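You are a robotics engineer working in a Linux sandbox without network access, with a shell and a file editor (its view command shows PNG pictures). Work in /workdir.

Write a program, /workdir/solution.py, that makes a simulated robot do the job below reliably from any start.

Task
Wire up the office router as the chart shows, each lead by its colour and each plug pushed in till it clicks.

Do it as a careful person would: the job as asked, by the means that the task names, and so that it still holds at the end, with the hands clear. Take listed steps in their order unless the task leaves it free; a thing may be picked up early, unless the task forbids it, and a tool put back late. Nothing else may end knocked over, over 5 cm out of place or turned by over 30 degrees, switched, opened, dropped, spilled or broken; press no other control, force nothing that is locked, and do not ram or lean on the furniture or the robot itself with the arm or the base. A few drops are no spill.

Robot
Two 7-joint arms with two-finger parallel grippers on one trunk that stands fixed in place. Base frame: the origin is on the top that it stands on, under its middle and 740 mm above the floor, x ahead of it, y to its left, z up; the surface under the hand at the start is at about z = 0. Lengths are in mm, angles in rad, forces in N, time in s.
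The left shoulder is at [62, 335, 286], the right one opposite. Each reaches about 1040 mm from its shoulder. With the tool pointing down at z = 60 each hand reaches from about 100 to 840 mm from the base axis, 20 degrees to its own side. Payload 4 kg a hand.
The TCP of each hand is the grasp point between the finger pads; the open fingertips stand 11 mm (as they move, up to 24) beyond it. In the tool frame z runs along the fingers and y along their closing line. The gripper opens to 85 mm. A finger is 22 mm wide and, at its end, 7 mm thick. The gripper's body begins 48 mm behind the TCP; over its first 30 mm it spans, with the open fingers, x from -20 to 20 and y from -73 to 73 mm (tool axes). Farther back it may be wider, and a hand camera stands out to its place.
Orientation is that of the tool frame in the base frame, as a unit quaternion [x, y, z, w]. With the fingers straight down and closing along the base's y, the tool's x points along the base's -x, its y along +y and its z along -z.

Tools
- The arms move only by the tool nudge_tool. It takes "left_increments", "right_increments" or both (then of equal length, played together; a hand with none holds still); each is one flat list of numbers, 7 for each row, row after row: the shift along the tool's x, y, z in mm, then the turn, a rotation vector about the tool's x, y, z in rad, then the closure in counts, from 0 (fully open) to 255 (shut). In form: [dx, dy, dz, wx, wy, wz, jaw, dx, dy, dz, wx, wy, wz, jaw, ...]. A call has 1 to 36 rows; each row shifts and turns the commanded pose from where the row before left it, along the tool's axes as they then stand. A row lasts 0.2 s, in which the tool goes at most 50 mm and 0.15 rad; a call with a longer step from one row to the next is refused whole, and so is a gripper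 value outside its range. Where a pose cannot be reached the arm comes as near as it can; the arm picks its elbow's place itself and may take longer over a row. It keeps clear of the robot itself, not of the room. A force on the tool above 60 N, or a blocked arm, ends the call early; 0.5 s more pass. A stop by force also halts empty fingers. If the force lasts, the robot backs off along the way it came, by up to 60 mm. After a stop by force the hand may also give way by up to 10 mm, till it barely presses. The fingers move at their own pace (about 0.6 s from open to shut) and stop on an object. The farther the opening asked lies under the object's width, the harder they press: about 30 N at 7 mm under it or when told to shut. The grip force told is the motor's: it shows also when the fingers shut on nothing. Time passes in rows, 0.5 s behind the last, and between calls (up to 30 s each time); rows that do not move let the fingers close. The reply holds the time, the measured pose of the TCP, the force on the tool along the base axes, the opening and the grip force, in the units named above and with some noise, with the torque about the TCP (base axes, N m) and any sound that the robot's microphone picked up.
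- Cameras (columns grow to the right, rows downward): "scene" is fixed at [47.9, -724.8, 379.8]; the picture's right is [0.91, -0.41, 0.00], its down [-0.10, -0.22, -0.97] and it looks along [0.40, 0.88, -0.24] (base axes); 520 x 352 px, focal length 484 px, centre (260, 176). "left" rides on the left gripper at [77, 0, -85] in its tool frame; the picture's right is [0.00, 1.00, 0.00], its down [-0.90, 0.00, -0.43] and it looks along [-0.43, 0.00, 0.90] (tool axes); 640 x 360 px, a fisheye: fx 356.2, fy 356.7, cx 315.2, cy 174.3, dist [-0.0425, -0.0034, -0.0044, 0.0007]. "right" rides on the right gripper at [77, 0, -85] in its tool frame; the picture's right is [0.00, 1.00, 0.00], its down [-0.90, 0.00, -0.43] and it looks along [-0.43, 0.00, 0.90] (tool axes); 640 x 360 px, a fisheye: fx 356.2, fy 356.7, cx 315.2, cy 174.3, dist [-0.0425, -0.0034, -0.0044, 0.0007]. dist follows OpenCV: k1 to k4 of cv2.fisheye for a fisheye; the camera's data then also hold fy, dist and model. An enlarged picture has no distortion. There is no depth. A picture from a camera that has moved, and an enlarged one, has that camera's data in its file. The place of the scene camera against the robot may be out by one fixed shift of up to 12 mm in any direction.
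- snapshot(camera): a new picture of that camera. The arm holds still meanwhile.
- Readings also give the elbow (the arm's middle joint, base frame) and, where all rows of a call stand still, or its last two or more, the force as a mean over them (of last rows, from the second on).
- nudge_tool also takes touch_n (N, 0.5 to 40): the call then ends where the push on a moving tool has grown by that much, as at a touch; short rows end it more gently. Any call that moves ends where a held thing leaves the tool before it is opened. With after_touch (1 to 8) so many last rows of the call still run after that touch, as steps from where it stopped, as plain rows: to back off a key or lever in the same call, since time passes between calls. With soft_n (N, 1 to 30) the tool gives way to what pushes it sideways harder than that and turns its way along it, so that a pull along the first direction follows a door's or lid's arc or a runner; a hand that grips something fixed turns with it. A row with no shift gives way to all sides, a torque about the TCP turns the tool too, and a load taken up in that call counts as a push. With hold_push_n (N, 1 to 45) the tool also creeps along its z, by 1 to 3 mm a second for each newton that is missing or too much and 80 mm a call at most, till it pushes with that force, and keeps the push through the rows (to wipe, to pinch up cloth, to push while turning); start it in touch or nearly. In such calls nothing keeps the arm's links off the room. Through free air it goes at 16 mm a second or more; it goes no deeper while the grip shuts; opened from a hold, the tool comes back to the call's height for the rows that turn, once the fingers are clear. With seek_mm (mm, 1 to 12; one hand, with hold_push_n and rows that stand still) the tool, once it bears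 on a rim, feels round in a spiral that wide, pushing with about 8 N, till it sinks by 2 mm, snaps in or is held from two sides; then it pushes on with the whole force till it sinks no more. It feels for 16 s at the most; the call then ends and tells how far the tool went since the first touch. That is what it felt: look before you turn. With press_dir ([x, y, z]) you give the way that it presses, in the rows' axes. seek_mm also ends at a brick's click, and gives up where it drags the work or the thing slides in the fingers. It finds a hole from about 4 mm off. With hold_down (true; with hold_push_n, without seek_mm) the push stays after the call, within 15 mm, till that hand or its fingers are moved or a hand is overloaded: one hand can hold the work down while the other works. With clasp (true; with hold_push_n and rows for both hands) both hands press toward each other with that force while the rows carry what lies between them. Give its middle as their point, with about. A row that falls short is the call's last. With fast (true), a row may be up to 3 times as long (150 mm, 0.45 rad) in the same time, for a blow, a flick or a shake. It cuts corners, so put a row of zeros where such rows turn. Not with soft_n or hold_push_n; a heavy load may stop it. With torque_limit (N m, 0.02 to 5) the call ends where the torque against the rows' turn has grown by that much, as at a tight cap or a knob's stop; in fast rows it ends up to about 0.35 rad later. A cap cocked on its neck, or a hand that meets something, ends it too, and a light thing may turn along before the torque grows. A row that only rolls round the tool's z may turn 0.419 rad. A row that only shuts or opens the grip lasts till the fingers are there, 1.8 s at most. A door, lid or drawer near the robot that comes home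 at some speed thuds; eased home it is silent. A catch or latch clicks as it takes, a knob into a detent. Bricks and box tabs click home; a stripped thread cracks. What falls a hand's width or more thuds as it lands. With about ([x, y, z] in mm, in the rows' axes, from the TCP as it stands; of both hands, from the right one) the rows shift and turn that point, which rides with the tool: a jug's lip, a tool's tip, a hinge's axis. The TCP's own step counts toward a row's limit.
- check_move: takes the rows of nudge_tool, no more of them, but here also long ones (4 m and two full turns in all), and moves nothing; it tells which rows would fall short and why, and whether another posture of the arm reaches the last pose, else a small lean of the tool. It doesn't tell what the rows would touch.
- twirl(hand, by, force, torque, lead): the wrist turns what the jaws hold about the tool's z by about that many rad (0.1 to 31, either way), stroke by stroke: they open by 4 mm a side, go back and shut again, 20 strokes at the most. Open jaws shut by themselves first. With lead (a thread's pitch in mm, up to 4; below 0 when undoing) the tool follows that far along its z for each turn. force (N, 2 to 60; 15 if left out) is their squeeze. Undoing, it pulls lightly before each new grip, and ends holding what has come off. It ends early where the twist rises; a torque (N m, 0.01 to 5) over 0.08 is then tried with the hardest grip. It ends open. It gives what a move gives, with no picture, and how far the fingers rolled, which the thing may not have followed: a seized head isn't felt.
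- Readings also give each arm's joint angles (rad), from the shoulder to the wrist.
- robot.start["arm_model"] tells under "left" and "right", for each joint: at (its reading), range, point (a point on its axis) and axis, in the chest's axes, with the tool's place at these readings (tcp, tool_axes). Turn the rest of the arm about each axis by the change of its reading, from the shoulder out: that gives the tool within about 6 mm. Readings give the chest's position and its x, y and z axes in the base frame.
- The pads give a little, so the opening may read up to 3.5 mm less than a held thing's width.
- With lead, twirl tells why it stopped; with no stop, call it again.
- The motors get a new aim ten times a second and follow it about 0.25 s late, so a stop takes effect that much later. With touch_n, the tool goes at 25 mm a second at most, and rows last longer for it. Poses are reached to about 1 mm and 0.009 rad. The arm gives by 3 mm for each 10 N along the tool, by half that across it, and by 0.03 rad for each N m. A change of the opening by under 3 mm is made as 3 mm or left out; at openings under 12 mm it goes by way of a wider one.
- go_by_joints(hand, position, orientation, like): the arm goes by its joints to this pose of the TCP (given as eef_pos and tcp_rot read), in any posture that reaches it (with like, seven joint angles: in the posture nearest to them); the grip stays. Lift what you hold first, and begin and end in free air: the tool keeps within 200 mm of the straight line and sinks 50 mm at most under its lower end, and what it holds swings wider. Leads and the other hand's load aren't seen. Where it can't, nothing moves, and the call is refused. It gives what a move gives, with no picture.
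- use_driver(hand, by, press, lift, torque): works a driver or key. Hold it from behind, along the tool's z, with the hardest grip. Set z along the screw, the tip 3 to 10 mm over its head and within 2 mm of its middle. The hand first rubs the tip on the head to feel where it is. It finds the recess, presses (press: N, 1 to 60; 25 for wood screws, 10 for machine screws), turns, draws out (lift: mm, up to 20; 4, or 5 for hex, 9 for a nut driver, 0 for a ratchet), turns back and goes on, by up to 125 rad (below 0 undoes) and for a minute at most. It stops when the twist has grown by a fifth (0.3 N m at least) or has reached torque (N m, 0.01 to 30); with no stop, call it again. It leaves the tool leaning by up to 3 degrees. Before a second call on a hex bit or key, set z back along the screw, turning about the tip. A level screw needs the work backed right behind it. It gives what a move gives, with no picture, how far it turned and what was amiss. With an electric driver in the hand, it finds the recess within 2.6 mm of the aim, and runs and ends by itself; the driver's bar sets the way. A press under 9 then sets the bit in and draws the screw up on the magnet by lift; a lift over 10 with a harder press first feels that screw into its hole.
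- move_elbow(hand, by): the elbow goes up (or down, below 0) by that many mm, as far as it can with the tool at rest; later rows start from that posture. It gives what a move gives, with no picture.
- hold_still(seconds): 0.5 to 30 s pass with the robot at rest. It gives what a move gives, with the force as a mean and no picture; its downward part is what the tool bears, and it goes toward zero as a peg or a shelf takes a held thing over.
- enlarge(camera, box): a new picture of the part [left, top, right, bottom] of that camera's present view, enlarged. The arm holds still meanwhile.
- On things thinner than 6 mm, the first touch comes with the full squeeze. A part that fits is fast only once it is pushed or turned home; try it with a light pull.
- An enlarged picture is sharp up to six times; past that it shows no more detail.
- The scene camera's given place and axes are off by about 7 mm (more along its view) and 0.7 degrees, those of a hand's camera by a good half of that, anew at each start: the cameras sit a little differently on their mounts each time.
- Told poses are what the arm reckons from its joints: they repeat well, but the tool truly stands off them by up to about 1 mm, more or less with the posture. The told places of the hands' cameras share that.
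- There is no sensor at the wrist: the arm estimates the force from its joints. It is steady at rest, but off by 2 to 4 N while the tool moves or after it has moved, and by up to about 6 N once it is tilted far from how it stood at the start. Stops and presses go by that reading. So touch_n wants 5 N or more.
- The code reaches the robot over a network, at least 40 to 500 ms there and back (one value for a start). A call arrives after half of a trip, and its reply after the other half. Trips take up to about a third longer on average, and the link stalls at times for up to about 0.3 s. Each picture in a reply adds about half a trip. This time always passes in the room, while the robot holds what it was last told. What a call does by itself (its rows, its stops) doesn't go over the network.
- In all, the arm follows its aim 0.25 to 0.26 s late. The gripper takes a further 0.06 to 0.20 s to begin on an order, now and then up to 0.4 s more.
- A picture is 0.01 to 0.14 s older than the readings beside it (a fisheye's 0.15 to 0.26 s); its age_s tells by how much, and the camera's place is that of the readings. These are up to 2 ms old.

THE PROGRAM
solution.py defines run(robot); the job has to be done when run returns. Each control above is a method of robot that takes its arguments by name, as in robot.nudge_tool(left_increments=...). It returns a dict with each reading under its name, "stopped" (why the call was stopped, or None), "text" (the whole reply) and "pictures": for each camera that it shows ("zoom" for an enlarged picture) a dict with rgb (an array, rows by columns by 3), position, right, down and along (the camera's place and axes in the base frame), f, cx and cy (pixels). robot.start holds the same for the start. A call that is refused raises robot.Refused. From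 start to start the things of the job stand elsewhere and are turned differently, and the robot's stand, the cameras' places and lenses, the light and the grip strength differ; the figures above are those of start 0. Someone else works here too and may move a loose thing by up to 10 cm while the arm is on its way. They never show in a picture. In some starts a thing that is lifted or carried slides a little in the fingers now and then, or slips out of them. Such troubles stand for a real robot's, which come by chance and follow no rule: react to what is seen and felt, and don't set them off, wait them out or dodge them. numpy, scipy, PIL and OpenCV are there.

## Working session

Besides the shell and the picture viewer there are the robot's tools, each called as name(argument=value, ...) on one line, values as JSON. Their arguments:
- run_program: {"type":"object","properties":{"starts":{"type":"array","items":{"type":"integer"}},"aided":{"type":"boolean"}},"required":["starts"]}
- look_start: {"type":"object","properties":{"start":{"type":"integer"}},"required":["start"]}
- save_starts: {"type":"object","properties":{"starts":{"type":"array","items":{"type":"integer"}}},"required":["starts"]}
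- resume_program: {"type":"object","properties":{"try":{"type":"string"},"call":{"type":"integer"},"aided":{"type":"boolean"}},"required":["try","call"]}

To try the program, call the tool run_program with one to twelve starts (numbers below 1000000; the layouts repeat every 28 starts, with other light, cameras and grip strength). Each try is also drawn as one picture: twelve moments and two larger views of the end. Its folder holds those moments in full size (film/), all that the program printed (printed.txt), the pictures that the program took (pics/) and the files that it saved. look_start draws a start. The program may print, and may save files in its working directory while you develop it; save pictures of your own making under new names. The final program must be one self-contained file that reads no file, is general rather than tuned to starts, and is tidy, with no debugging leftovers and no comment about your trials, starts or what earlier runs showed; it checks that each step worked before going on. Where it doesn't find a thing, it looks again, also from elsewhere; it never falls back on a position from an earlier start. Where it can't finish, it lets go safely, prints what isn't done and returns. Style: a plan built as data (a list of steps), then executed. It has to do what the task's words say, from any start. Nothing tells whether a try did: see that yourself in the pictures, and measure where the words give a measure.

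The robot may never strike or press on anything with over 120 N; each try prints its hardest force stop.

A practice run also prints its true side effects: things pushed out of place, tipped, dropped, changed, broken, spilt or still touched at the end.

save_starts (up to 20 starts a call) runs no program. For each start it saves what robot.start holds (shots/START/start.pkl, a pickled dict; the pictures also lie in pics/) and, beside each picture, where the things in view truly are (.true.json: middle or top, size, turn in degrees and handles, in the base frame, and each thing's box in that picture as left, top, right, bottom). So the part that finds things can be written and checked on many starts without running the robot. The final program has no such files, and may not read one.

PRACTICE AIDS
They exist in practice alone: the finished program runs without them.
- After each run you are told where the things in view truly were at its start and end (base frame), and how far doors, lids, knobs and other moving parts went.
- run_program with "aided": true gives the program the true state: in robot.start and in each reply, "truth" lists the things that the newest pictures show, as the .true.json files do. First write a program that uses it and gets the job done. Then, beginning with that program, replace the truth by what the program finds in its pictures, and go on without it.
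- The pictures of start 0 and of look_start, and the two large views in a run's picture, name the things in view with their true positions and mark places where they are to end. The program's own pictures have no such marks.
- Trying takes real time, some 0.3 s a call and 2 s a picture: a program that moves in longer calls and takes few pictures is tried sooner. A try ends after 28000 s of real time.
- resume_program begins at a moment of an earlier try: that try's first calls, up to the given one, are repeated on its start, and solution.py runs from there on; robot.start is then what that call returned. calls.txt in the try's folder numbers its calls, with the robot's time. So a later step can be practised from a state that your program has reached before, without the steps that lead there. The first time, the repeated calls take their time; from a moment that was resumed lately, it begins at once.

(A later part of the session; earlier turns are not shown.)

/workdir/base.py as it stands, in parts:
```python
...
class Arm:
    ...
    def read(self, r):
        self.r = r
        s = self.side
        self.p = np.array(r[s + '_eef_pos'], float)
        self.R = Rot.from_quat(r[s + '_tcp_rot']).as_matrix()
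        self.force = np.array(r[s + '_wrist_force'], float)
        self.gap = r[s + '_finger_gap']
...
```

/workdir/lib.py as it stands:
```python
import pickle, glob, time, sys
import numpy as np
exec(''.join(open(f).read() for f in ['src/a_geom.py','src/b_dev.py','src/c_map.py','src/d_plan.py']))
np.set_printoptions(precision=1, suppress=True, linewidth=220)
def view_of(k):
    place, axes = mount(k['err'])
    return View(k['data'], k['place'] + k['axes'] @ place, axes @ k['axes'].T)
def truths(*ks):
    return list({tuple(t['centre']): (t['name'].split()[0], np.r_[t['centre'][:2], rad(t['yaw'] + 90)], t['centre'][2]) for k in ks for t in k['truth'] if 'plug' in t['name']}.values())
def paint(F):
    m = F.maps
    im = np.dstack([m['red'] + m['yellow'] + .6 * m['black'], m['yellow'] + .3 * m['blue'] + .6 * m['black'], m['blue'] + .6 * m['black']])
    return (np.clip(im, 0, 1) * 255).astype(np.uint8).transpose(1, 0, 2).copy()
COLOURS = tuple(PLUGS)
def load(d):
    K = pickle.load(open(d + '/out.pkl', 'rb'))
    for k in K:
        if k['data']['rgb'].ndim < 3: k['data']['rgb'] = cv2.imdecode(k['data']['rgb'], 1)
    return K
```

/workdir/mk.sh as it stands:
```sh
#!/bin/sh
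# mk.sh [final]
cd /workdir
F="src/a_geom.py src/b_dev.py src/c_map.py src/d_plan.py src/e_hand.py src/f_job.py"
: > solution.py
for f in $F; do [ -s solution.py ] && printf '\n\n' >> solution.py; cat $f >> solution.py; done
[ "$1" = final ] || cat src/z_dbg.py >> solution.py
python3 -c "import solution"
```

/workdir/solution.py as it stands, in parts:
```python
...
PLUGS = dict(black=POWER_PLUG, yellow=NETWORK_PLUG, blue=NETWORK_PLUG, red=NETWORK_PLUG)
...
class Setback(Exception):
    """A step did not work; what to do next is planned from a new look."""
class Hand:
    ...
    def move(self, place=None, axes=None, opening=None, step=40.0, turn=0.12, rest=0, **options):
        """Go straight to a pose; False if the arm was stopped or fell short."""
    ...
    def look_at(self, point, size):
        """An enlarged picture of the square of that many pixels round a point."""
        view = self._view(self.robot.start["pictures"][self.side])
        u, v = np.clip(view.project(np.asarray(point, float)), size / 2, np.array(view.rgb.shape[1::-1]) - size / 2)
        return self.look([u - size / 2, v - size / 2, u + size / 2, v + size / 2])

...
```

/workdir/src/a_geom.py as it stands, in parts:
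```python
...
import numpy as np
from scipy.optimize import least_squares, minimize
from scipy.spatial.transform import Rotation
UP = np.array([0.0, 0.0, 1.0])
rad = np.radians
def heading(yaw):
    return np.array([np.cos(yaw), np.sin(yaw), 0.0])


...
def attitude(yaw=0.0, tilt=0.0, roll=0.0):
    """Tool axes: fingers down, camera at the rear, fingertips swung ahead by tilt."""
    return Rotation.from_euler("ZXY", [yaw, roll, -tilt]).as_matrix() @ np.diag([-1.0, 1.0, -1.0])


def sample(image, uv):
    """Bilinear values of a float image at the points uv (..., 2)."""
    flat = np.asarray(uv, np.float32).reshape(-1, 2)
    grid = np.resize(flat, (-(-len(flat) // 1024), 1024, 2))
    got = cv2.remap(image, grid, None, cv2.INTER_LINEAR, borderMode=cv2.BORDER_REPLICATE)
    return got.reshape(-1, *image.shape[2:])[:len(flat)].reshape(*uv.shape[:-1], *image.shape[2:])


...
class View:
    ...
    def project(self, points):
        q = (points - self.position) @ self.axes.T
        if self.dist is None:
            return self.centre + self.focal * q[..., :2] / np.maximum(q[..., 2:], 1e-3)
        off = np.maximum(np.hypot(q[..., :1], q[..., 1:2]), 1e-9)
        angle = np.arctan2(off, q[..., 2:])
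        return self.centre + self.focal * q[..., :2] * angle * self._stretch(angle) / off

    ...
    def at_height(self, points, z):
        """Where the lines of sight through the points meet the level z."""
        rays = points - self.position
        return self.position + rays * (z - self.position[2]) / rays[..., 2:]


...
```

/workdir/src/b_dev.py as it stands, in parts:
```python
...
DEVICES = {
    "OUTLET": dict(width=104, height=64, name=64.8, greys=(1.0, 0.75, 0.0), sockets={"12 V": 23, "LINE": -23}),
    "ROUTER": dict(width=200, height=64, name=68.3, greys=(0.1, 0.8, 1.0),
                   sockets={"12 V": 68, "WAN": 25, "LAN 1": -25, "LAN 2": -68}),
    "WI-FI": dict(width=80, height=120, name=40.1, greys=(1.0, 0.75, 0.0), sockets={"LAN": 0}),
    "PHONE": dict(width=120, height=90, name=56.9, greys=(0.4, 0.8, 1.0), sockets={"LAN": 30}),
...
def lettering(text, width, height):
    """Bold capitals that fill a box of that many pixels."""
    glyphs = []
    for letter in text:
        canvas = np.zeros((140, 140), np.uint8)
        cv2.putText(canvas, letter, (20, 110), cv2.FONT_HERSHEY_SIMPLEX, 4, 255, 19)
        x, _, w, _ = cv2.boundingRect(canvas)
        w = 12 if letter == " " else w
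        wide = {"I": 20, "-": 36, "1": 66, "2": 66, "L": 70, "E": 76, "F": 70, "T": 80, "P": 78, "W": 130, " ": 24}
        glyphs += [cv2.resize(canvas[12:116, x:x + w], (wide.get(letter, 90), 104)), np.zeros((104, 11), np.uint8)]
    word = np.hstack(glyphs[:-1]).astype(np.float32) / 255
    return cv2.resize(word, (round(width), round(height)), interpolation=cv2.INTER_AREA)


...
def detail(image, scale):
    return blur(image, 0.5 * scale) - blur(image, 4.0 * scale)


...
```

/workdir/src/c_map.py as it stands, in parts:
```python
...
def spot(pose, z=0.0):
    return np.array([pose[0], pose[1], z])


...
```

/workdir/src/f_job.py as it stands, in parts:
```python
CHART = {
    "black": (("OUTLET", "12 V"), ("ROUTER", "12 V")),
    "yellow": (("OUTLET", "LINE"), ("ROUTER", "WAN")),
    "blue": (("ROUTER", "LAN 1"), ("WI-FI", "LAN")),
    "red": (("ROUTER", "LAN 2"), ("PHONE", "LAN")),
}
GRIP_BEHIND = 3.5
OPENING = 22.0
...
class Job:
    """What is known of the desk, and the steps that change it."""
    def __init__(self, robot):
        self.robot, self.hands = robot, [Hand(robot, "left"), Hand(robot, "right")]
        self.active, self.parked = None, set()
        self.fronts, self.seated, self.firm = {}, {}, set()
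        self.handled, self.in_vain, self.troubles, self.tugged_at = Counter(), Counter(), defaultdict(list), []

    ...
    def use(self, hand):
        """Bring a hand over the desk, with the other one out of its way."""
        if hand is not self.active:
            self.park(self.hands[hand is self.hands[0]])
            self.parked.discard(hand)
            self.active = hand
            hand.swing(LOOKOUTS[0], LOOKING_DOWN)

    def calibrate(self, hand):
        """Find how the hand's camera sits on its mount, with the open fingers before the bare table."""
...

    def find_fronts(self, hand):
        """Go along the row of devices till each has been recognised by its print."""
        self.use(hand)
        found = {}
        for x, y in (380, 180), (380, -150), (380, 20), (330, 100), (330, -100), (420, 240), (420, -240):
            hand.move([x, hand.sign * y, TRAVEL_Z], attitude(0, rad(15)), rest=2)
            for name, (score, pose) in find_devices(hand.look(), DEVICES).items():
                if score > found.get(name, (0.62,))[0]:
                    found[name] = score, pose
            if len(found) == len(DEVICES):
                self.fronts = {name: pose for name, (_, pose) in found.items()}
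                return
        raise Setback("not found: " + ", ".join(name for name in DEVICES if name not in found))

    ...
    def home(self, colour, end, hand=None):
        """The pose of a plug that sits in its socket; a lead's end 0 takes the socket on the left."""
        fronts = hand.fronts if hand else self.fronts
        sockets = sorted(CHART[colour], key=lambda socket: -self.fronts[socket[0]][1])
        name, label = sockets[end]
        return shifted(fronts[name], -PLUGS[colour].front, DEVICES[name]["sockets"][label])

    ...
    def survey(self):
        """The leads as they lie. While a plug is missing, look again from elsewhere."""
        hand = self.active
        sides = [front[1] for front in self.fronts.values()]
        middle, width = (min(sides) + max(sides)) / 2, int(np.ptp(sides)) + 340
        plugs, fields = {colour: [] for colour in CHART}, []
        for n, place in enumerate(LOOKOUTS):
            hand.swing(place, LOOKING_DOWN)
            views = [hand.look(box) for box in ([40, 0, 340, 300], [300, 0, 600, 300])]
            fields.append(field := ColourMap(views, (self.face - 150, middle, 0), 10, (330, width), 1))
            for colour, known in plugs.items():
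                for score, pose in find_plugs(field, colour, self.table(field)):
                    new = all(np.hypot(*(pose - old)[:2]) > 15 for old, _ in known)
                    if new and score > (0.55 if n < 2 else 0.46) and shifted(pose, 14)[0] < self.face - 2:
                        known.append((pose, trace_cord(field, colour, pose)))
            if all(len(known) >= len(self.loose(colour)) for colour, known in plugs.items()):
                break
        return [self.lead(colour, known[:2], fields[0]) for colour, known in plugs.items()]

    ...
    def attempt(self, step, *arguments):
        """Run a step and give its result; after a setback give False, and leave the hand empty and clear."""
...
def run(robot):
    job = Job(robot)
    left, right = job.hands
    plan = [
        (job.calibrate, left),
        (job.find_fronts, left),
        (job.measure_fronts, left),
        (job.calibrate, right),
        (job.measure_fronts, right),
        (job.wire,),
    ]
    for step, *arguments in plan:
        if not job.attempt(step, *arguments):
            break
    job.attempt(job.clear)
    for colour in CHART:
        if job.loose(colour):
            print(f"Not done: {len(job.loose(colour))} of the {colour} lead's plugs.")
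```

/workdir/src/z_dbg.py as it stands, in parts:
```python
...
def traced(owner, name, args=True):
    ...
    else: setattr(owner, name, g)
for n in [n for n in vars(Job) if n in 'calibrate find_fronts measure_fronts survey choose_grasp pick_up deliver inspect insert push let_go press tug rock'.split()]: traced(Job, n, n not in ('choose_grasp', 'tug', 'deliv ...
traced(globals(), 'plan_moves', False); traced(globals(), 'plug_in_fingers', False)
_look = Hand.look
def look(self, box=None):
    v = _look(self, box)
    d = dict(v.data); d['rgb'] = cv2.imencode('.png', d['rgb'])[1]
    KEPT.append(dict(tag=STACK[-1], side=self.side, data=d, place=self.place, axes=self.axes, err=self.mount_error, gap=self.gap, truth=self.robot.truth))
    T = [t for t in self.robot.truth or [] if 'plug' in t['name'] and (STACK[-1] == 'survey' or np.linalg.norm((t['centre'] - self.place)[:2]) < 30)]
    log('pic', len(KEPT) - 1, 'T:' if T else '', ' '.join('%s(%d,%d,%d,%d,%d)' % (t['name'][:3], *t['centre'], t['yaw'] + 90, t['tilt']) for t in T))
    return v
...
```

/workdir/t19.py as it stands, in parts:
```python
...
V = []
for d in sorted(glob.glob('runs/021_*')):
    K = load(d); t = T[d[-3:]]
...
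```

View /workdir/v/a.png

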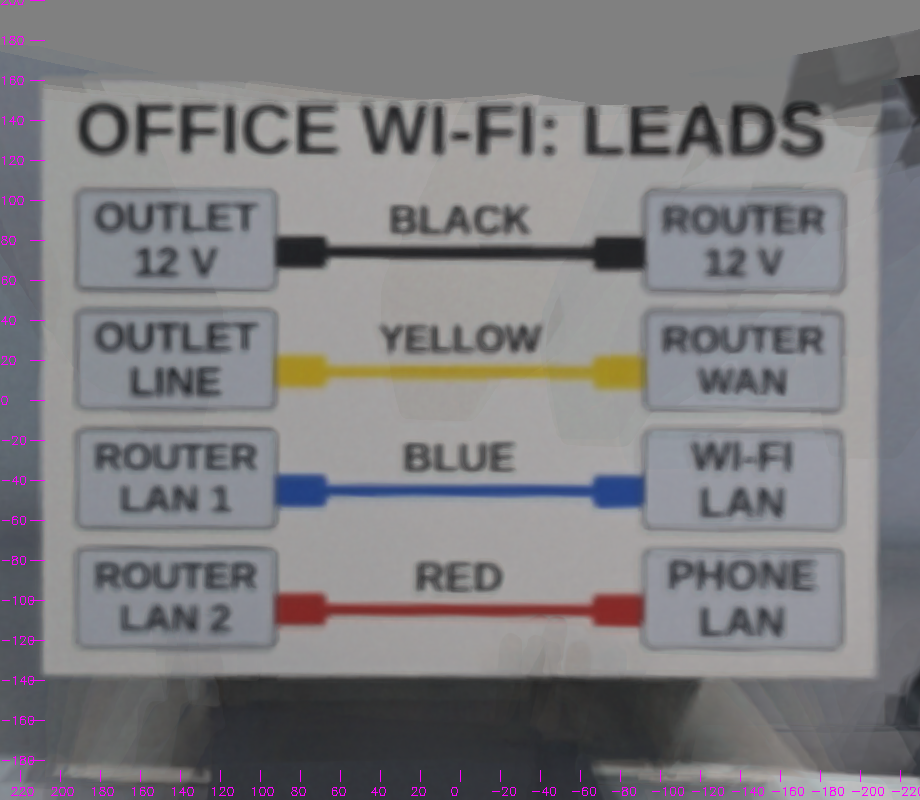

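```bash
cd /workdir; cat > src/b_chart.py <<'E'
# The chart leans back. Each of its rows shows a lead between two boxes that name a device and its socket.
CHART_LEAN, CHART_Z, CHART_ROWS, CHART_BOXES = rad(30), 191, (90, 30, -30, -90), (142, -142)
CHART_WORDS = {"OUTLET": 81, "ROUTER": 81, "WI-FI": 50, "PHONE": 74,
               "12 V": 41, "LINE": 45, "WAN": 45, "LAN": 43, "LAN 1": 56, "LAN 2": 56}
CHART_INKS = dict(black=(0.2, 0.2, 0.2), yellow=(1.0, 0.9, 0.2), blue=(0.2, 0.4, 0.9), red=(0.8, 0.25, 0.25))
SOCKETS = [(name, label) for name, device in DEVICES.items() for label in device["sockets"]]


def chart_grid(half_width, half_height, step=1):
    """The points of a piece of the chart, as mm to the left and up from its middle."""
    return np.mgrid[half_height:-half_height:-step, half_width:-half_width:-step][::-1] - step / 2


def chart_points(pose, left, up):
    slope = np.cos(CHART_LEAN) * UP + np.sin(CHART_LEAN) * heading(pose[2])
    return spot(pose, CHART_Z) + np.multiply.outer(left, heading(pose[2] + np.pi / 2)) + np.multiply.outer(up, slope)


def find_chart(view):
    """Search a picture for the pattern of the chart's rows: (likeness, pose)."""
    left, up = chart_grid(196, 120, 2)
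    left, up = np.abs(left), up % 60 - 30
    leads = (left < 92) & (np.abs(up + 6) < np.where(left > 67, 8, 3))
    words = (np.abs(left - 142) < np.where(up > 0, 40, 23)) & (np.abs(np.abs(up) - 11) < 8)
    template, grid = detail(np.float32(-1.0 * leads - 0.4 * words), 1.5), chart_grid(440, 136, 2)
    grey, found = view.rgb.min(2), []
    for x, yaw in product(range(270, 460, 8), rad(np.arange(-9, 10, 3))):
        pose = view.position * [1, 1, 0] + [x, 0, yaw]
        strip = detail(sample(grey, view.project(chart_points(pose, *grid))), 1.5)
        _, score, _, (col, row) = cv2.minMaxLoc(cv2.matchTemplate(strip, template, cv2.TM_CCOEFF_NORMED))
        middle = chart_points(pose, *(grid[:, row, col] - [195, 119]))
        found.append((score, np.r_[view.at_height(middle, CHART_Z)[:2], yaw]))
    return max(found, key=lambda item: item[0])


def best_pairing(scores):
    """The column for each row that gives the highest sum, and how much the cheapest swap would lose."""
    choice = linear_sum_assignment(scores, maximize=True)[1]
    loss = scores[:, choice].diagonal()[:, None] - scores[:, choice]
    return choice, (loss + loss.T)[np.triu_indices(len(choice), 1)].min()


def read_chart(view, pose):
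    """The two sockets that the chart names for each colour; None unless all of it reads clearly."""
    def piece(left, up, *half):
        lefts, ups = chart_grid(*half)
        return sample(view.rgb, view.project(chart_points(pose, left + lefts, up + ups)))

    def shows(text, left, up):
        word = detail(-np.pad(lettering(text, CHART_WORDS[text], 15), 3), 1.5)
        seen = detail(piece(left, up, word.shape[1] // 2 + 5, 15).mean(2), 1.5)
        return cv2.matchTemplate(seen, word, cv2.TM_CCOEFF_NORMED).max()

    boxes = np.array([[shows(name, left, up + 11) + shows(label, left, up - 11) for name, label in SOCKETS]
                      for up in CHART_ROWS for left in CHART_BOXES])
    inks = np.array([np.median([piece(left, up - 6, 6, 3) / piece(left, up + 14, 6, 3).clip(1) for left in (80, -80)],
                               (0, 1, 2)) for up in CHART_ROWS])
    sockets, clearness = best_pairing(boxes)
    colours, distinctness = best_pairing(-np.linalg.norm(inks[:, None] - list(CHART_INKS.values()), axis=2))
    DBG.append((boxes[range(8), sockets], clearness, distinctness, inks))
    if clearness < 0.05 or distinctness < 0.3 or boxes[range(len(SOCKETS)), sockets].min() < 0.8:
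        return None
    return {list(CHART_INKS)[colour]: [SOCKETS[n] for n in pair] for colour, pair in zip(colours, sockets.reshape(-1, 2))}
E
cat > t20.py <<'E'
from lib import *
from scipy.optimize import linear_sum_assignment
DBG = []
exec(open('src/b_chart.py').read())
np.set_printoptions(precision=2)
TRUE = {"black": [("OUTLET", "12 V"), ("ROUTER", "12 V")], "yellow": [("OUTLET", "LINE"), ("ROUTER", "WAN")], "blue": [("ROUTER", "LAN 1"), ("WI-FI", "LAN")], "red": [("ROUTER", "LAN 2"), ("PHONE", "LAN")]}
for d in sorted(glob.glob('runs/' + sys.argv[1])):
    K = load(d)
    for i in map(int, sys.argv[2:]):
        v = view_of(K[i]); t = time.time()
        s, pose = find_chart(v); t = time.time() - t
        out = [d[-3:], i, '%.1fs %.2f' % (t, s), np.round(pose * [1, 1, 57.3])]
        for w in (v, view_of(K[i + 1])):
            r = read_chart(w, pose)
            out += ['|', 'None' if r is None else r == TRUE, 'min %.2f max %.2f clear %.2f col %.2f' % (DBG[-1][0].min(), DBG[-1][0].max(), *DBG[-1][1:3])]
        print(*out)
print(DBG[-2])
E
python3 t20.py '021_*' -6 -4 -2
```

```text
106 -6 1.7s 0.64 [630. -32.   6.] | None min 0.34 max 1.78 clear 0.00 col 0.78 | None min 0.33 max 1.81 clear 0.03 col 0.43
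106 -4 1.8s 0.73 [629. -32.   3.] | None min 0.61 max 1.79 clear 0.04 col 1.14 | None min 0.62 max 1.73 clear 0.05 col 1.15
106 -2 1.4s 0.68 [629. -31.   6.] | None min 1.64 max 1.82 clear 0.01 col 1.01 | None min 1.65 max 1.81 clear 0.02 col 0.96
111 -6 1.4s 0.66 [619. -22.   0.] | None min 0.36 max 1.81 clear 0.01 col 0.46 | None min 0.40 max 1.85 clear 0.01 col 0.51
111 -4 1.4s 0.75 [622. -23.   0.] | None min 0.73 max 1.80 clear 0.01 col 1.15 | None min 0.70 max 1.78 clear 0.03 col 1.15
111 -2 1.4s 0.70 [620. -22.   0.] | None min 1.71 max 1.81 clear 0.02 col 1.04 | None min 1.73 max 1.82 clear 0.04 col 1.07
t85 -6 1.4s 0.75 [636. 156.   0.] | None min 0.40 max 1.78 clear 0.03 col 1.15 | None min 0.43 max 1.83 clear 0.03 col 1.14
t85 -4 1.4s 0.71 [636. 155.   0.] | None min 1.51 max 1.78 clear 0.02 col 1.07 | None min 1.19 max 1.80 clear 0.04 col 1.11
t85 -2 1.4s 0.78 [633. 156.   0.] | None min 0.86 max 1.73 clear 0.01 col 1.16 | None min 0.90 max 1.80 clear 0.01 col 1.15
t98 -6 1.4s 0.71 [637.   2.   3.] | None min 0.40 max 1.81 clear 0.01 col 1.16 | None min 0.32 max 1.80 clear 0.01 col 1.14
t98 -4 1.5s 0.72 [639.   1.   3.] | None min 0.34 max 1.83 clear 0.01 col 1.18 | None min 0.37 max 1.81 clear 0.00 col 1.13
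t98 -2 1.7s 0.64 [638.   1.   3.] | None min 1.17 max 1.80 clear 0.01 col 0.17 | None min 1.23 max 1.80 clear 0.03 col 0.20
(array([1.72, 1.17, 1.8 , 1.75, 1.7 , 1.75, 1.76, 1.75], dtype=float32), np.float32(0.010660052), np.float64(0.1650329844873878), array([[1.38, 0.97, 0.96],
       [1.02, 0.88, 0.21],
       [0.22, 0.41, 0.83],
       [0.81, 0.25, 0.24]], dtype=float32))
```

```bash
cd /workdir; cat > t21.py <<'E'
from lib import *
from scipy.optimize import linear_sum_assignment
DBG = []
exec(open('src/b_chart.py').read().replace('distinctness, inks))', 'distinctness, boxes))'))
np.set_printoptions(precision=2)
ims = []
for d, i in (('106', -2), ('111', -2), ('85', -4), ('98', -4)):
    K = load('runs/021_start' + d); v = view_of(K[i]); s, pose = find_chart(v)
    read_chart(view_of(K[i + 1]), pose)
    if d == '111': print(DBG[-1][3])
    for w in v, view_of(K[i + 1]):
        l, u = chart_grid(50, 60, .5)
        ims.append(sample(w.rgb, w.project(chart_points(pose, l + 142, u - 60))).mean(2) * 1.3)
t = np.zeros((240, 200))
for n, x in enumerate(['LAN 1', 'LAN 2', 'ROUTER']): w = lettering(x, CHART_WORDS[x] * 2, 30); t[10 + 60 * n:40 + 60 * n, 20:20 + w.shape[1]] = w
ims.append(255 - 255 * t)
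cv2.imwrite('v/a.png', np.hstack(ims).clip(0, 255).astype(np.uint8))
E
python3 t21.py
```

```text
[[1.75 1.35 1.24 0.78 0.63 0.62 0.69 0.7 ]
 [1.31 0.8  1.79 1.3  1.06 1.1  0.64 0.87]
 [1.2  1.82 0.69 0.74 0.85 0.85 0.8  0.8 ]
 [0.89 0.77 1.4  1.8  1.32 1.27 0.91 1.1 ]
 [0.65 0.95 1.19 1.25 1.73 1.79 0.62 0.78]
 [0.47 0.77 0.51 0.8  0.6  0.54 1.78 1.18]
 [0.58 0.86 1.11 1.17 1.64 1.74 0.54 0.72]
 [0.62 0.92 0.71 0.99 0.81 0.74 1.31 1.8 ]]
```

View /workdir/v/a.png

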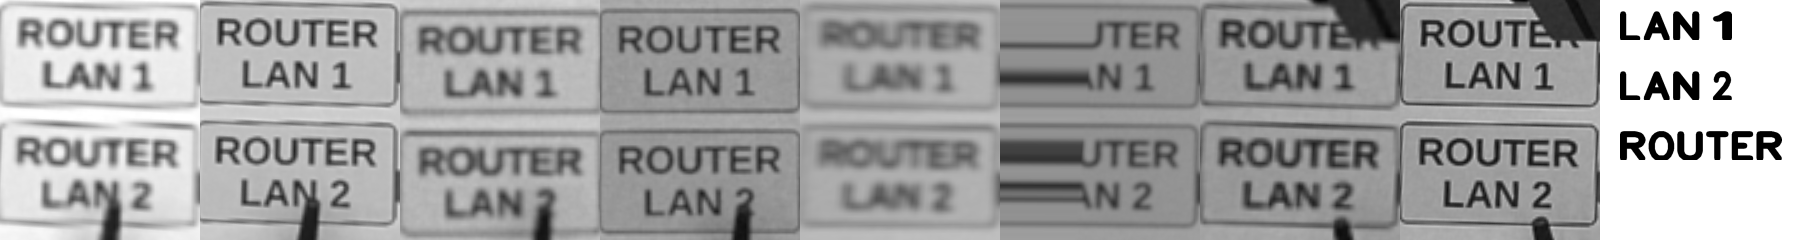

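```bash
cd /workdir; python3 - <<'E'
import re
p='src/b_dev.py'; s=open(p).read()
s=s.replace('''        x, _, w, _ = cv2.boundingRect(canvas)
        w = 12 if letter == " " else w
        wide = {"I": 20, "-": 36, "1": 66, "2": 66, "L": 70, "E": 76, "F": 70, "T": 80, "P": 78, "W": 130, " ": 24}
        glyphs += [cv2.resize(canvas[12:116, x:x + w], (wide.get(letter, 90), 104)), np.zeros((104, 11), np.uint8)]
''','''        x, y, w, h = cv2.boundingRect(canvas)
        w = {" ": 12, "1": round(1.45 * w)}.get(letter, w)
        if letter == "1":
            canvas[y + h - 14:y + h, x:x + w] = 255
        wide = {"I": 20, "-": 36, "1": 66, "2": 66, "L": 70, "E": 76, "F": 70, "T": 80, "P": 78, "W": 130, " ": 24}
        glyphs += [cv2.resize(canvas[12:116, x:x + w], (wide.get(letter, 90), 104)), np.zeros((104, 11), np.uint8)]
''')
open(p,'w').write(s)
E
python3 -c "import cv2; print(cv2.__version__)"; python3 t21.py; python3 t20.py '021_*' -6 -4 -2 | cut -c1-130
```

```text
4.12.0
[[1.87 1.35 1.36 0.78 0.62 0.62 0.69 0.7 ]
 [1.28 0.8  1.77 1.3  1.13 1.1  0.64 0.87]
 [1.34 1.82 0.82 0.74 0.85 0.85 0.8  0.8 ]
 [0.84 0.77 1.35 1.8  1.29 1.27 0.91 1.1 ]
 [0.61 0.95 1.14 1.25 1.84 1.79 0.62 0.78]
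 [0.54 0.77 0.59 0.8  0.54 0.54 1.78 1.18]
 [0.53 0.86 1.06 1.17 1.71 1.74 0.54 0.72]
 [0.7  0.92 0.78 0.99 0.73 0.74 1.31 1.8 ]]
106 -6 1.5s 0.64 [630. -32.   6.] | None min 0.33 max 1.83 clear 0.09 col 0.78 | None min 0.33 max 1.81 clear 0.07 col 0.43
106 -4 1.6s 0.73 [629. -32.   3.] | None min 0.61 max 1.79 clear 0.06 col 1.14 | None min 0.62 max 1.80 clear 0.11 col 1.15
106 -2 1.4s 0.68 [629. -31.   6.] | True min 1.64 max 1.82 clear 0.07 col 1.01 | True min 1.65 max 1.84 clear 0.08 col 0.96
111 -6 1.4s 0.66 [619. -22.   0.] | None min 0.38 max 1.81 clear 0.08 col 0.46 | None min 0.40 max 1.89 clear 0.07 col 0.51
111 -4 1.4s 0.75 [622. -23.   0.] | None min 0.70 max 1.80 clear 0.02 col 1.15 | None min 0.69 max 1.80 clear 0.01 col 1.15
111 -2 1.4s 0.70 [620. -22.   0.] | True min 1.71 max 1.82 clear 0.06 col 1.04 | True min 1.74 max 1.87 clear 0.08 col 1.07
t85 -6 1.6s 0.75 [636. 156.   0.] | None min 0.32 max 1.79 clear 0.04 col 1.15 | None min 0.33 max 1.83 clear 0.10 col 1.14
t85 -4 1.4s 0.71 [636. 155.   0.] | None min 1.54 max 1.78 clear 0.03 col 1.07 | True min 1.25 max 1.80 clear 0.06 col 1.11
t85 -2 1.4s 0.78 [633. 156.   0.] | True min 0.95 max 1.73 clear 0.06 col 1.16 | True min 1.00 max 1.83 clear 0.08 col 1.15
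t98 -6 1.4s 0.71 [637.   2.   3.] | None min 0.42 max 1.84 clear 0.01 col 1.16 | None min 0.35 max 1.80 clear 0.02 col 1.14
t98 -4 1.5s 0.72 [639.   1.   3.] | None min 0.38 max 1.82 clear 0.05 col 1.18 | None min 0.43 max 1.79 clear 0.07 col 1.13
t98 -2 1.3s 0.64 [638.   1.   3.] | None min 1.19 max 1.81 clear 0.06 col 0.17 | None min 1.25 max 1.85 clear 0.10 col 0.20
(array([1.81, 1.19, 1.8 , 1.75, 1.79, 1.75, 1.76, 1.75], dtype=float32), np.float32(0.060920477), np.float64(0.1650329844873878), 
       [1.02, 0.88, 0.21],
       [0.22, 0.41, 0.83],
       [0.81, 0.25, 0.24]], dtype=float32))
```

View /workdir/v/a.png

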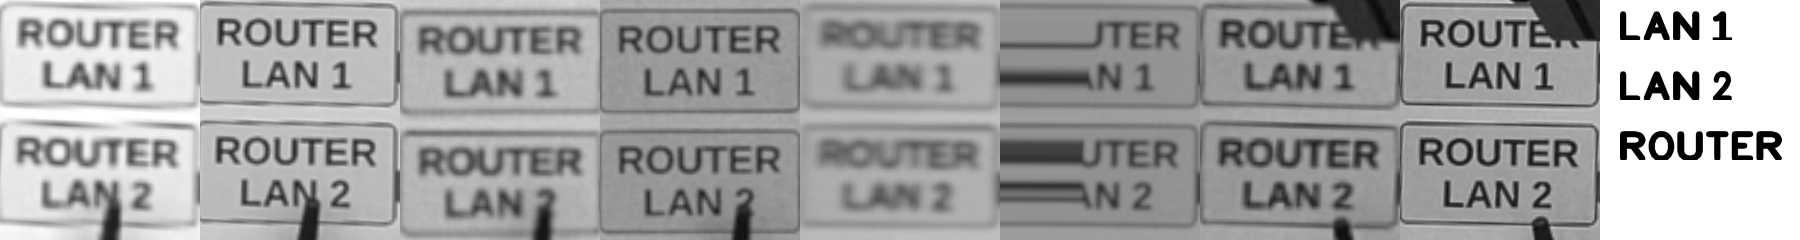

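```bash
cd /workdir; python3 - <<'E'
p='src/b_chart.py'; s=open(p).read()
a=s.index('    def piece('); b=s.index('    boxes = ')
s=s[:a]+'''    def piece(left, up, *half):
        lefts, ups = chart_grid(*half, 0.5)
        return sample(view.rgb, view.project(chart_points(pose, left + lefts, up + ups)))

    def shows(text, left, up):
        """How well thin dark strokes there spell a text; thicker things in front count as blank."""
        word = np.pad(lettering(text, 2 * CHART_WORDS[text], 30), 6)
        seen = piece(left, up, CHART_WORDS[text] // 2 + 8, 15).mean(2)
        strokes = cv2.morphologyEx(seen, cv2.MORPH_BLACKHAT, np.ones((KS, KS)))
        return cv2.matchTemplate(detail(strokes, SC), detail(word, SC), cv2.TM_CCOEFF_NORMED).max()

'''+s[b:]
open(p,'w').write(s)
E
cat > t21.py <<'E'
from lib import *
from scipy.optimize import linear_sum_assignment
DBG = []
exec(open('src/b_chart.py').read().replace('distinctness, inks))', 'distinctness, boxes))'))
np.set_printoptions(precision=2)
V = []
for d in sorted(glob.glob('runs/021_*')):
    K = load(d)
    for i in (-6, -4, -2): V.append((view_of(K[i + 1]), find_chart(view_of(K[i]))[1]))
for KS, SC in product((9, 11, 13), (1, 1.5, 2, 3)):
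    o = []
    for v, p in V:
        read_chart(v, p); B = DBG[-1][3]; o.append((B[4, 4] - B[4, 5], B[6, 5] - B[6, 4], B[4, 4]))
    o = np.array(o); print(KS, SC, o[:, :2].sum(1), o.mean(0))
E
python3 t21.py
```

```text
9 1 [0.16 0.2  0.15 0.16 0.19 0.12 0.1  0.22 0.08 0.12 0.13 0.17] [0.09 0.06 1.41]
9 1.5 [0.15 0.18 0.14 0.15 0.16 0.11 0.1  0.19 0.1  0.12 0.13 0.15] [0.09 0.05 1.57]
9 2 [0.13 0.16 0.12 0.13 0.14 0.1  0.09 0.17 0.09 0.11 0.12 0.13] [0.08 0.04 1.65]
9 3 [0.1  0.12 0.09 0.1  0.1  0.08 0.07 0.12 0.07 0.09 0.09 0.1 ] [0.06 0.03 1.72]
11 1 [0.15 0.19 0.15 0.17 0.19 0.13 0.1  0.21 0.1  0.13 0.13 0.17] [0.1  0.06 1.45]
11 1.5 [0.14 0.18 0.14 0.16 0.16 0.12 0.1  0.19 0.11 0.13 0.13 0.16] [0.09 0.05 1.61]
11 2 [0.12 0.15 0.12 0.14 0.14 0.1  0.09 0.16 0.1  0.11 0.12 0.14] [0.08 0.05 1.68]
11 3 [0.09 0.12 0.09 0.1  0.1  0.08 0.07 0.12 0.09 0.09 0.09 0.11] [0.06 0.04 1.75]
13 1 [0.15 0.19 0.16 0.18 0.18 0.13 0.11 0.2  0.12 0.13 0.13 0.17] [0.09 0.06 1.46]
13 1.5 [0.14 0.18 0.14 0.16 0.16 0.12 0.1  0.17 0.12 0.13 0.13 0.16] [0.09 0.05 1.61]
13 2 [0.12 0.15 0.12 0.14 0.13 0.1  0.1  0.15 0.11 0.11 0.11 0.14] [0.08 0.05 1.68]
13 3 [0.09 0.12 0.09 0.11 0.1  0.07 0.08 0.11 0.09 0.09 0.09 0.1 ] [0.06 0.04 1.75]
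```

```bash
cd /workdir; python3 - <<'E'
p='src/b_chart.py'; s=open(p).read()
s=s.replace('(KS, KS)','(13, 13)').replace('detail(strokes, SC), detail(word, SC)','detail(strokes, 1.5), detail(word, 1.5)')
s=s.replace("    DBG.append((boxes[range(8), sockets], clearness, distinctness, inks))\n","")
s=s.replace("clearness < 0.05 or distinctness < 0.3 or boxes[range(len(SOCKETS)), sockets].min() < 0.8","clearness < 0.06 or distinctness < 0.3 or boxes[:, sockets].diagonal().min() < 1.0")
open(p,'w').write(s)
p='src/a_geom.py'; s=open(p).read()
s=s.replace("import least_squares, minimize","import least_squares, linear_sum_assignment, minimize")
open(p,'w').write(s)
p='src/f_job.py'; s=open(p).read()
s=s[s.index('GRIP_BEHIND ='):]
s=s.replace("self.fronts, self.seated, self.firm = {}, {}, set()","self.chart, self.fronts, self.seated, self.firm = None, {}, {}, set()")
s=s.replace('''    def find_fronts(self, hand):''','''    def read_wiring(self, hand):
        """Find the chart and read it; where a word is hidden or unclear, look from another side."""
        self.use(hand)
        middle = 60
        for aside, z in product((0, -70, 70, -140, 140), (400, 450)):
            hand.move([380, middle + aside, z], attitude(0, rad(42 - (z - 400) / 10)), rest=2)
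            score, pose = find_chart(hand.look())
            if score > 0.5:
                middle = pose[1]
                self.chart = read_chart(hand.look_at(spot(pose, CHART_Z), 350), pose)
                if self.chart:
                    return
        raise Setback("the chart could not be read")

    def find_fronts(self, hand):''')
s=s.replace("sorted(CHART[colour],","sorted(self.chart[colour],").replace("for colour in CHART}","for colour in PLUGS}").replace("for colour in CHART:","for colour in PLUGS:")
s=s.replace('''        (job.find_fronts, left),
''','''        (job.read_wiring, left),
        (job.find_fronts, left),
''')
open(p,'w').write(s)
p='mk.sh'; s=open(p).read().replace('src/b_dev.py','src/b_dev.py src/b_chart.py'); open(p,'w').write(s)
p='lib.py'; s=open(p).read().replace("'src/b_dev.py',","'src/b_dev.py','src/b_chart.py',"); open(p,'w').write(s)
p='src/z_dbg.py'; s=open(p).read().replace("'calibrate find_fronts","'calibrate read_wiring find_fronts").replace("traced(globals(), 'plan_moves', False);","traced(globals(), 'plan_moves', False); traced(globals(), 'read_chart', False); traced(globals(), 'best_pairing', False); traced(globals(), 'find_chart', False);"); open(p,'w').write(s)
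E
grep -n "CHART\b" src/*.py; ./mk.sh; cat >> solution.py <<'E'

def _run(robot):
    job = Job(robot)
    left, right = job.hands
    job.calibrate(left)
    job.attempt(job.read_wiring, left)
    job.find_fronts(left)
E
```

```text
(no output)
```

run_program(starts=[106,85,111,98,91,108,97,94], aided=true)

```text
start 106: the program ran to its end; ended at 22 s after 11 calls; force stops 0; side effects: none; picture: runs/022_start106/film.png
truly, at the start (base frame, mm): black lead middle [282.0, -14.0, 3.0]; black plug middle [402.0, 33.0, 7.0], turned -94.0 degrees; black plug middle [394.0, -76.0, 7.0], turned -94.0 degrees; yellow lead middle [260.0, 206.0, 3.0]; yellow plug middle [353.0, 296.0, 7.0], turned -71.0 degrees; yellow plug middle [389.0, 192.0, 7.0], turned -71.0 degrees; blue lead middle [205.0, -232.0, 4.0]; blue plug middle [328.0, -192.0, 7.0], turned -97.0 degrees; blue plug middle [315.0, -301.0, 7.0], turned -97.0 degrees; red lead middle [285.0, -176.0, 3.0]; red plug middle [400.0, -117.0, 7.0], turned -88.0 degrees; red plug middle [404.0, -227.0, 7.0], turned -88.0 degrees; chart middle [663.0, -29.0, 170.0], turned -85.0 degrees
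truly, at the end (base frame, mm): black lead middle [282.0, -14.0, 3.0]; black plug middle [402.0, 33.0, 7.0], turned -94.0 degrees; black plug middle [394.0, -76.0, 7.0], turned -94.0 degrees; yellow lead middle [260.0, 206.0, 3.0]; yellow plug middle [353.0, 296.0, 7.0], turned -71.0 degrees; yellow plug middle [389.0, 192.0, 7.0], turned -71.0 degrees; blue lead middle [205.0, -232.0, 4.0]; blue plug middle [328.0, -192.0, 7.0], turned -97.0 degrees; blue plug middle [315.0, -301.0, 7.0], turned -97.0 degrees; red lead middle [285.0, -176.0, 3.0]; red plug middle [400.0, -117.0, 7.0], turned -88.0 degrees; red plug middle [404.0, -227.0, 7.0], turned -88.0 degrees; chart middle [663.0, -29.0, 170.0], turned -85.0 degrees; volume knob middle [395.0, -556.0, 8.0], turned 0.0 degrees; divide keycap middle [338.0, -556.0, 6.0], turned -81.0 degrees; three keycap middle [286.0, -556.0, 6.0], turned -79.0 degrees

start 85: the program ran to its end; ended at 21 s after 11 calls; force stops 0; side effects: none; picture: runs/022_start85/film.png
truly, at the start (base frame, mm): black lead middle [259.0, 7.0, 3.0]; black plug middle [329.0, 114.0, 7.0], turned -59.0 degrees; black plug middle [386.0, 19.0, 7.0], turned -59.0 degrees; yellow lead middle [286.0, 271.0, 3.0]; yellow plug middle [414.0, 294.0, 7.0], turned -105.0 degrees; yellow plug middle [386.0, 188.0, 7.0], turned -105.0 degrees; blue lead middle [158.0, -173.0, 3.0]; blue plug middle [284.0, -142.0, 7.0], turned -102.0 degrees; blue plug middle [262.0, -250.0, 7.0], turned -102.0 degrees; red lead middle [277.0, -90.0, 5.0]; red plug middle [398.0, -40.0, 7.0], turned -96.0 degrees; red plug middle [386.0, -150.0, 7.0], turned -96.0 degrees; chart middle [670.0, 155.0, 170.0], turned -91.0 degrees
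truly, at the end (base frame, mm): black lead middle [259.0, 7.0, 3.0]; black plug middle [329.0, 114.0, 7.0], turned -59.0 degrees; black plug middle [386.0, 19.0, 7.0], turned -59.0 degrees; yellow lead middle [286.0, 271.0, 3.0]; yellow plug middle [414.0, 294.0, 7.0], turned -105.0 degrees; yellow plug middle [386.0, 188.0, 7.0], turned -105.0 degrees; blue lead middle [158.0, -173.0, 3.0]; blue plug middle [284.0, -142.0, 7.0], turned -102.0 degrees; blue plug middle [262.0, -250.0, 7.0], turned -102.0 degrees; red lead middle [277.0, -90.0, 5.0]; red plug middle [398.0, -40.0, 7.0], turned -96.0 degrees; red plug middle [386.0, -150.0, 7.0], turned -96.0 degrees; chart middle [670.0, 155.0, 170.0], turned -91.0 degrees; volume knob middle [395.0, -556.0, 8.0], turned 0.0 degrees; divide keycap middle [338.0, -556.0, 6.0], turned -81.0 degrees; three keycap middle [286.0, -556.0, 6.0], turned -79.0 degrees

start 111: the program ran to its end; ended at 20 s after 11 calls; force stops 0; side effects: none; picture: runs/022_start111/film.png
truly, at the start (base frame, mm): black lead middle [277.0, 138.0, 3.0]; black plug middle [399.0, 177.0, 7.0], turned -98.0 degrees; black plug middle [384.0, 68.0, 7.0], turned -98.0 degrees; yellow lead middle [157.0, 124.0, 4.0]; yellow plug middle [282.0, 158.0, 7.0], turned -100.0 degrees; yellow plug middle [263.0, 50.0, 7.0], turned -100.0 degrees; blue lead middle [227.0, -263.0, 3.0]; blue plug middle [351.0, -226.0, 7.0], turned -98.0 degrees; blue plug middle [335.0, -335.0, 7.0], turned -98.0 degrees; red lead middle [260.0, -106.0, 3.0]; red plug middle [380.0, -57.0, 7.0], turned -93.0 degrees; red plug middle [375.0, -167.0, 7.0], turned -93.0 degrees; chart middle [651.0, -22.0, 170.0], turned -90.0 degrees
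truly, at the end (base frame, mm): black lead middle [277.0, 138.0, 3.0]; black plug middle [399.0, 177.0, 7.0], turned -98.0 degrees; black plug middle [384.0, 68.0, 7.0], turned -98.0 degrees; yellow lead middle [157.0, 124.0, 4.0]; yellow plug middle [282.0, 158.0, 7.0], turned -100.0 degrees; yellow plug middle [263.0, 50.0, 7.0], turned -100.0 degrees; blue lead middle [227.0, -263.0, 3.0]; blue plug middle [351.0, -226.0, 7.0], turned -98.0 degrees; blue plug middle [335.0, -335.0, 7.0], turned -98.0 degrees; red lead middle [260.0, -106.0, 3.0]; red plug middle [380.0, -57.0, 7.0], turned -93.0 degrees; red plug middle [375.0, -167.0, 7.0], turned -93.0 degrees; chart middle [651.0, -22.0, 170.0], turned -90.0 degrees; volume knob middle [395.0, -556.0, 8.0], turned 0.0 degrees; divide keycap middle [338.0, -556.0, 6.0], turned -81.0 degrees; three keycap middle [286.0, -556.0, 6.0], turned -79.0 degrees

start 98: the program ran to its end; ended at 23 s after 11 calls; force stops 0; side effects: none; picture: runs/022_start98/film.png
truly, at the start (base frame, mm): black lead middle [301.0, 5.0, 3.0]; black plug middle [419.0, 54.0, 7.0], turned -93.0 degrees; black plug middle [414.0, -56.0, 7.0], turned -93.0 degrees; yellow lead middle [166.0, 165.0, 3.0]; yellow plug middle [293.0, 192.0, 7.0], turned -103.0 degrees; yellow plug middle [268.0, 84.0, 7.0], turned -103.0 degrees; blue lead middle [256.0, -77.0, 5.0]; blue plug middle [382.0, -104.0, 7.0], turned -127.0 degrees; blue plug middle [316.0, -193.0, 7.0], turned -126.0 degrees; red lead middle [193.0, -9.0, 5.0]; red plug middle [316.0, 31.0, 7.0], turned -97.0 degrees; red plug middle [303.0, -78.0, 7.0], turned -98.0 degrees; chart middle [673.0, 3.0, 170.0], turned -88.0 degrees
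truly, at the end (base frame, mm): black lead middle [301.0, 5.0, 3.0]; black plug middle [419.0, 54.0, 7.0], turned -93.0 degrees; black plug middle [414.0, -56.0, 7.0], turned -93.0 degrees; yellow lead middle [166.0, 165.0, 3.0]; yellow plug middle [293.0, 192.0, 7.0], turned -103.0 degrees; yellow plug middle [268.0, 84.0, 7.0], turned -103.0 degrees; blue lead middle [256.0, -77.0, 5.0]; blue plug middle [382.0, -104.0, 7.0], turned -127.0 degrees; blue plug middle [316.0, -193.0, 7.0], turned -126.0 degrees; red lead middle [193.0, -9.0, 5.0]; red plug middle [316.0, 31.0, 7.0], turned -97.0 degrees; red plug middle [303.0, -78.0, 7.0], turned -98.0 degrees; chart middle [673.0, 3.0, 170.0], turned -88.0 degrees; volume knob middle [395.0, -556.0, 8.0], turned 0.0 degrees; divide keycap middle [338.0, -556.0, 6.0], turned -81.0 degrees; three keycap middle [286.0, -556.0, 6.0], turned -79.0 degrees

start 91: the program ran to its end; ended at 21 s after 11 calls; force stops 0; side effects: none; picture: runs/022_start91/film.png
truly, at the start (base frame, mm): black lead middle [276.0, 43.0, 3.0]; black plug middle [396.0, 56.0, 7.0], turned -105.0 degrees; black plug middle [385.0, 2.0, 7.0], turned -91.0 degrees; yellow lead middle [292.0, 172.0, 3.0]; yellow plug middle [385.0, 263.0, 7.0], turned -71.0 degrees; yellow plug middle [420.0, 159.0, 7.0], turned -73.0 degrees; blue lead middle [265.0, -326.0, 3.0]; blue plug middle [371.0, -252.0, 7.0], turned -80.0 degrees; blue plug middle [390.0, -360.0, 7.0], turned -80.0 degrees; red lead middle [289.0, -81.0, 3.0]; red plug middle [412.0, -39.0, 7.0], turned -96.0 degrees; red plug middle [399.0, -148.0, 7.0], turned -96.0 degrees; chart middle [663.0, 22.0, 170.0], turned -90.0 degrees
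truly, at the end (base frame, mm): black lead middle [276.0, 43.0, 3.0]; black plug middle [396.0, 56.0, 7.0], turned -105.0 degrees; black plug middle [385.0, 2.0, 7.0], turned -91.0 degrees; yellow lead middle [292.0, 172.0, 3.0]; yellow plug middle [385.0, 263.0, 7.0], turned -71.0 degrees; yellow plug middle [420.0, 159.0, 7.0], turned -73.0 degrees; blue lead middle [265.0, -326.0, 3.0]; blue plug middle [371.0, -252.0, 7.0], turned -80.0 degrees; blue plug middle [390.0, -360.0, 7.0], turned -80.0 degrees; red lead middle [289.0, -81.0, 3.0]; red plug middle [412.0, -39.0, 7.0], turned -96.0 degrees; red plug middle [399.0, -148.0, 7.0], turned -96.0 degrees; chart middle [663.0, 22.0, 170.0], turned -90.0 degrees; volume knob middle [395.0, -556.0, 8.0], turned 0.0 degrees; divide keycap middle [338.0, -556.0, 6.0], turned -81.0 degrees; three keycap middle [286.0, -556.0, 6.0], turned -79.0 degrees

start 108: the program ran to its end; ended at 22 s after 11 calls; force stops 0; side effects: none; picture: runs/022_start108/film.png
truly, at the start (base frame, mm): black lead middle [247.0, -2.0, 4.0]; black plug middle [376.0, 0.0, 7.0], turned -115.0 degrees; black plug middle [329.0, -99.0, 7.0], turned -115.0 degrees; yellow lead middle [184.0, 122.0, 3.0]; yellow plug middle [296.0, 187.0, 7.0], turned -85.0 degrees; yellow plug middle [305.0, 77.0, 7.0], turned -85.0 degrees; blue lead middle [254.0, -245.0, 3.0]; blue plug middle [382.0, -227.0, 7.0], turned -107.0 degrees; blue plug middle [350.0, -332.0, 7.0], turned -107.0 degrees; red lead middle [228.0, -64.0, 3.0]; red plug middle [357.0, -51.0, 7.0], turned -109.0 degrees; red plug middle [320.0, -155.0, 7.0], turned -109.0 degrees; chart middle [656.0, 27.0, 170.0], turned -87.0 degrees;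 volume knob middle [395.0, -556.0, 8.0], turned 0.0 degrees; divide keycap middle [338.0, -556.0, 6.0], turned -81.0 degrees
truly, at the end (base frame, mm): black lead middle [247.0, -2.0, 4.0]; black plug middle [376.0, 0.0, 7.0], turned -115.0 degrees; black plug middle [329.0, -99.0, 7.0], turned -115.0 degrees; yellow lead middle [184.0, 122.0, 3.0]; yellow plug middle [296.0, 187.0, 7.0], turned -85.0 degrees; yellow plug middle [305.0, 77.0, 7.0], turned -85.0 degrees; blue lead middle [254.0, -245.0, 3.0]; blue plug middle [382.0, -227.0, 7.0], turned -107.0 degrees; blue plug middle [350.0, -332.0, 7.0], turned -107.0 degrees; red lead middle [228.0, -64.0, 3.0]; red plug middle [357.0, -51.0, 7.0], turned -109.0 degrees; red plug middle [320.0, -155.0, 7.0], turned -109.0 degrees; chart middle [656.0, 27.0, 170.0], turned -87.0 degrees; volume knob middle [395.0, -556.0, 8.0], turned 0.0 degrees; divide keycap middle [338.0, -556.0, 6.0], turned -81.0 degrees; three keycap middle [286.0, -556.0, 6.0], turned -79.0 degrees

start 97: the program ran to its end; ended at 22 s after 11 calls; force stops 0; side effects: none; picture: runs/022_start97/film.png
truly, at the start (base frame, mm): black lead middle [234.0, 23.0, 3.0]; black plug middle [326.0, 113.0, 7.0], turned -71.0 degrees; black plug middle [361.0, 9.0, 7.0], turned -71.0 degrees; yellow lead middle [243.0, 200.0, 3.0]; yellow plug middle [346.0, 279.0, 7.0], turned -78.0 degrees; yellow plug middle [370.0, 171.0, 7.0], turned -78.0 degrees; blue lead middle [192.0, -324.0, 3.0]; blue plug middle [266.0, -217.0, 7.0], turned -60.0 degrees; blue plug middle [321.0, -313.0, 7.0], turned -60.0 degrees; red lead middle [270.0, -130.0, 3.0]; red plug middle [374.0, -52.0, 7.0], turned -78.0 degrees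; red plug middle [396.0, -160.0, 7.0], turned -78.0 degrees; chart middle [650.0, 58.0, 170.0], turned -89.0 degrees; volume knob middle [395.0, -556.0, 8.0], turned 0.0 degrees; divide keycap middle [338.0, -556.0, 6.0], turned -81.0 degrees
truly, at the end (base frame, mm): black lead middle [234.0, 23.0, 3.0]; black plug middle [326.0, 113.0, 7.0], turned -71.0 degrees; black plug middle [361.0, 9.0, 7.0], turned -71.0 degrees; yellow lead middle [243.0, 200.0, 3.0]; yellow plug middle [346.0, 279.0, 7.0], turned -78.0 degrees; yellow plug middle [370.0, 171.0, 7.0], turned -78.0 degrees; blue lead middle [192.0, -324.0, 3.0]; blue plug middle [266.0, -217.0, 7.0], turned -60.0 degrees; blue plug middle [321.0, -313.0, 7.0], turned -60.0 degrees; red lead middle [270.0, -130.0, 3.0]; red plug middle [374.0, -52.0, 7.0], turned -78.0 degrees; red plug middle [396.0, -160.0, 7.0], turned -78.0 degrees; chart middle [650.0, 58.0, 170.0], turned -89.0 degrees; volume knob middle [395.0, -556.0, 8.0], turned 0.0 degrees; divide keycap middle [338.0, -556.0, 6.0], turned -81.0 degrees; three keycap middle [286.0, -556.0, 6.0], turned -79.0 degrees

start 94: the program ran to its end; ended at 20 s after 11 calls; force stops 0; side effects: none; picture: runs/022_start94/film.png
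truly, at the start (base frame, mm): black lead middle [272.0, 125.0, 3.0]; black plug middle [390.0, 172.0, 7.0], turned -93.0 degrees; black plug middle [384.0, 67.0, 7.0], turned -95.0 degrees; yellow lead middle [183.0, 42.0, 3.0]; yellow plug middle [261.0, 146.0, 7.0], turned -62.0 degrees; yellow plug middle [313.0, 44.0, 7.0], turned -65.0 degrees; blue lead middle [267.0, -130.0, 5.0]; blue plug middle [398.0, -93.0, 7.0], turned -96.0 degrees; blue plug middle [367.0, -206.0, 7.0], turned -100.0 degrees; red lead middle [239.0, -131.0, 3.0]; red plug middle [332.0, -43.0, 7.0], turned -71.0 degrees; red plug middle [370.0, -144.0, 7.0], turned -78.0 degrees; chart middle [651.0, 83.0, 170.0], turned -87.0 degrees
truly, at the end (base frame, mm): black lead middle [272.0, 125.0, 3.0]; black plug middle [390.0, 172.0, 7.0], turned -93.0 degrees; black plug middle [384.0, 67.0, 7.0], turned -95.0 degrees; yellow lead middle [183.0, 42.0, 3.0]; yellow plug middle [261.0, 146.0, 7.0], turned -62.0 degrees; yellow plug middle [313.0, 44.0, 7.0], turned -65.0 degrees; blue lead middle [267.0, -130.0, 5.0]; blue plug middle [398.0, -93.0, 7.0], turned -96.0 degrees; blue plug middle [367.0, -206.0, 7.0], turned -100.0 degrees; red lead middle [239.0, -131.0, 3.0]; red plug middle [332.0, -43.0, 7.0], turned -71.0 degrees; red plug middle [370.0, -144.0, 7.0], turned -78.0 degrees; chart middle [651.0, 83.0, 170.0], turned -87.0 degrees; volume knob middle [395.0, -556.0, 8.0], turned 0.0 degrees; divide keycap middle [338.0, -556.0, 6.0], turned -81.0 degrees; three keycap middle [286.0, -556.0, 6.0], turned -79.0 degrees
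```

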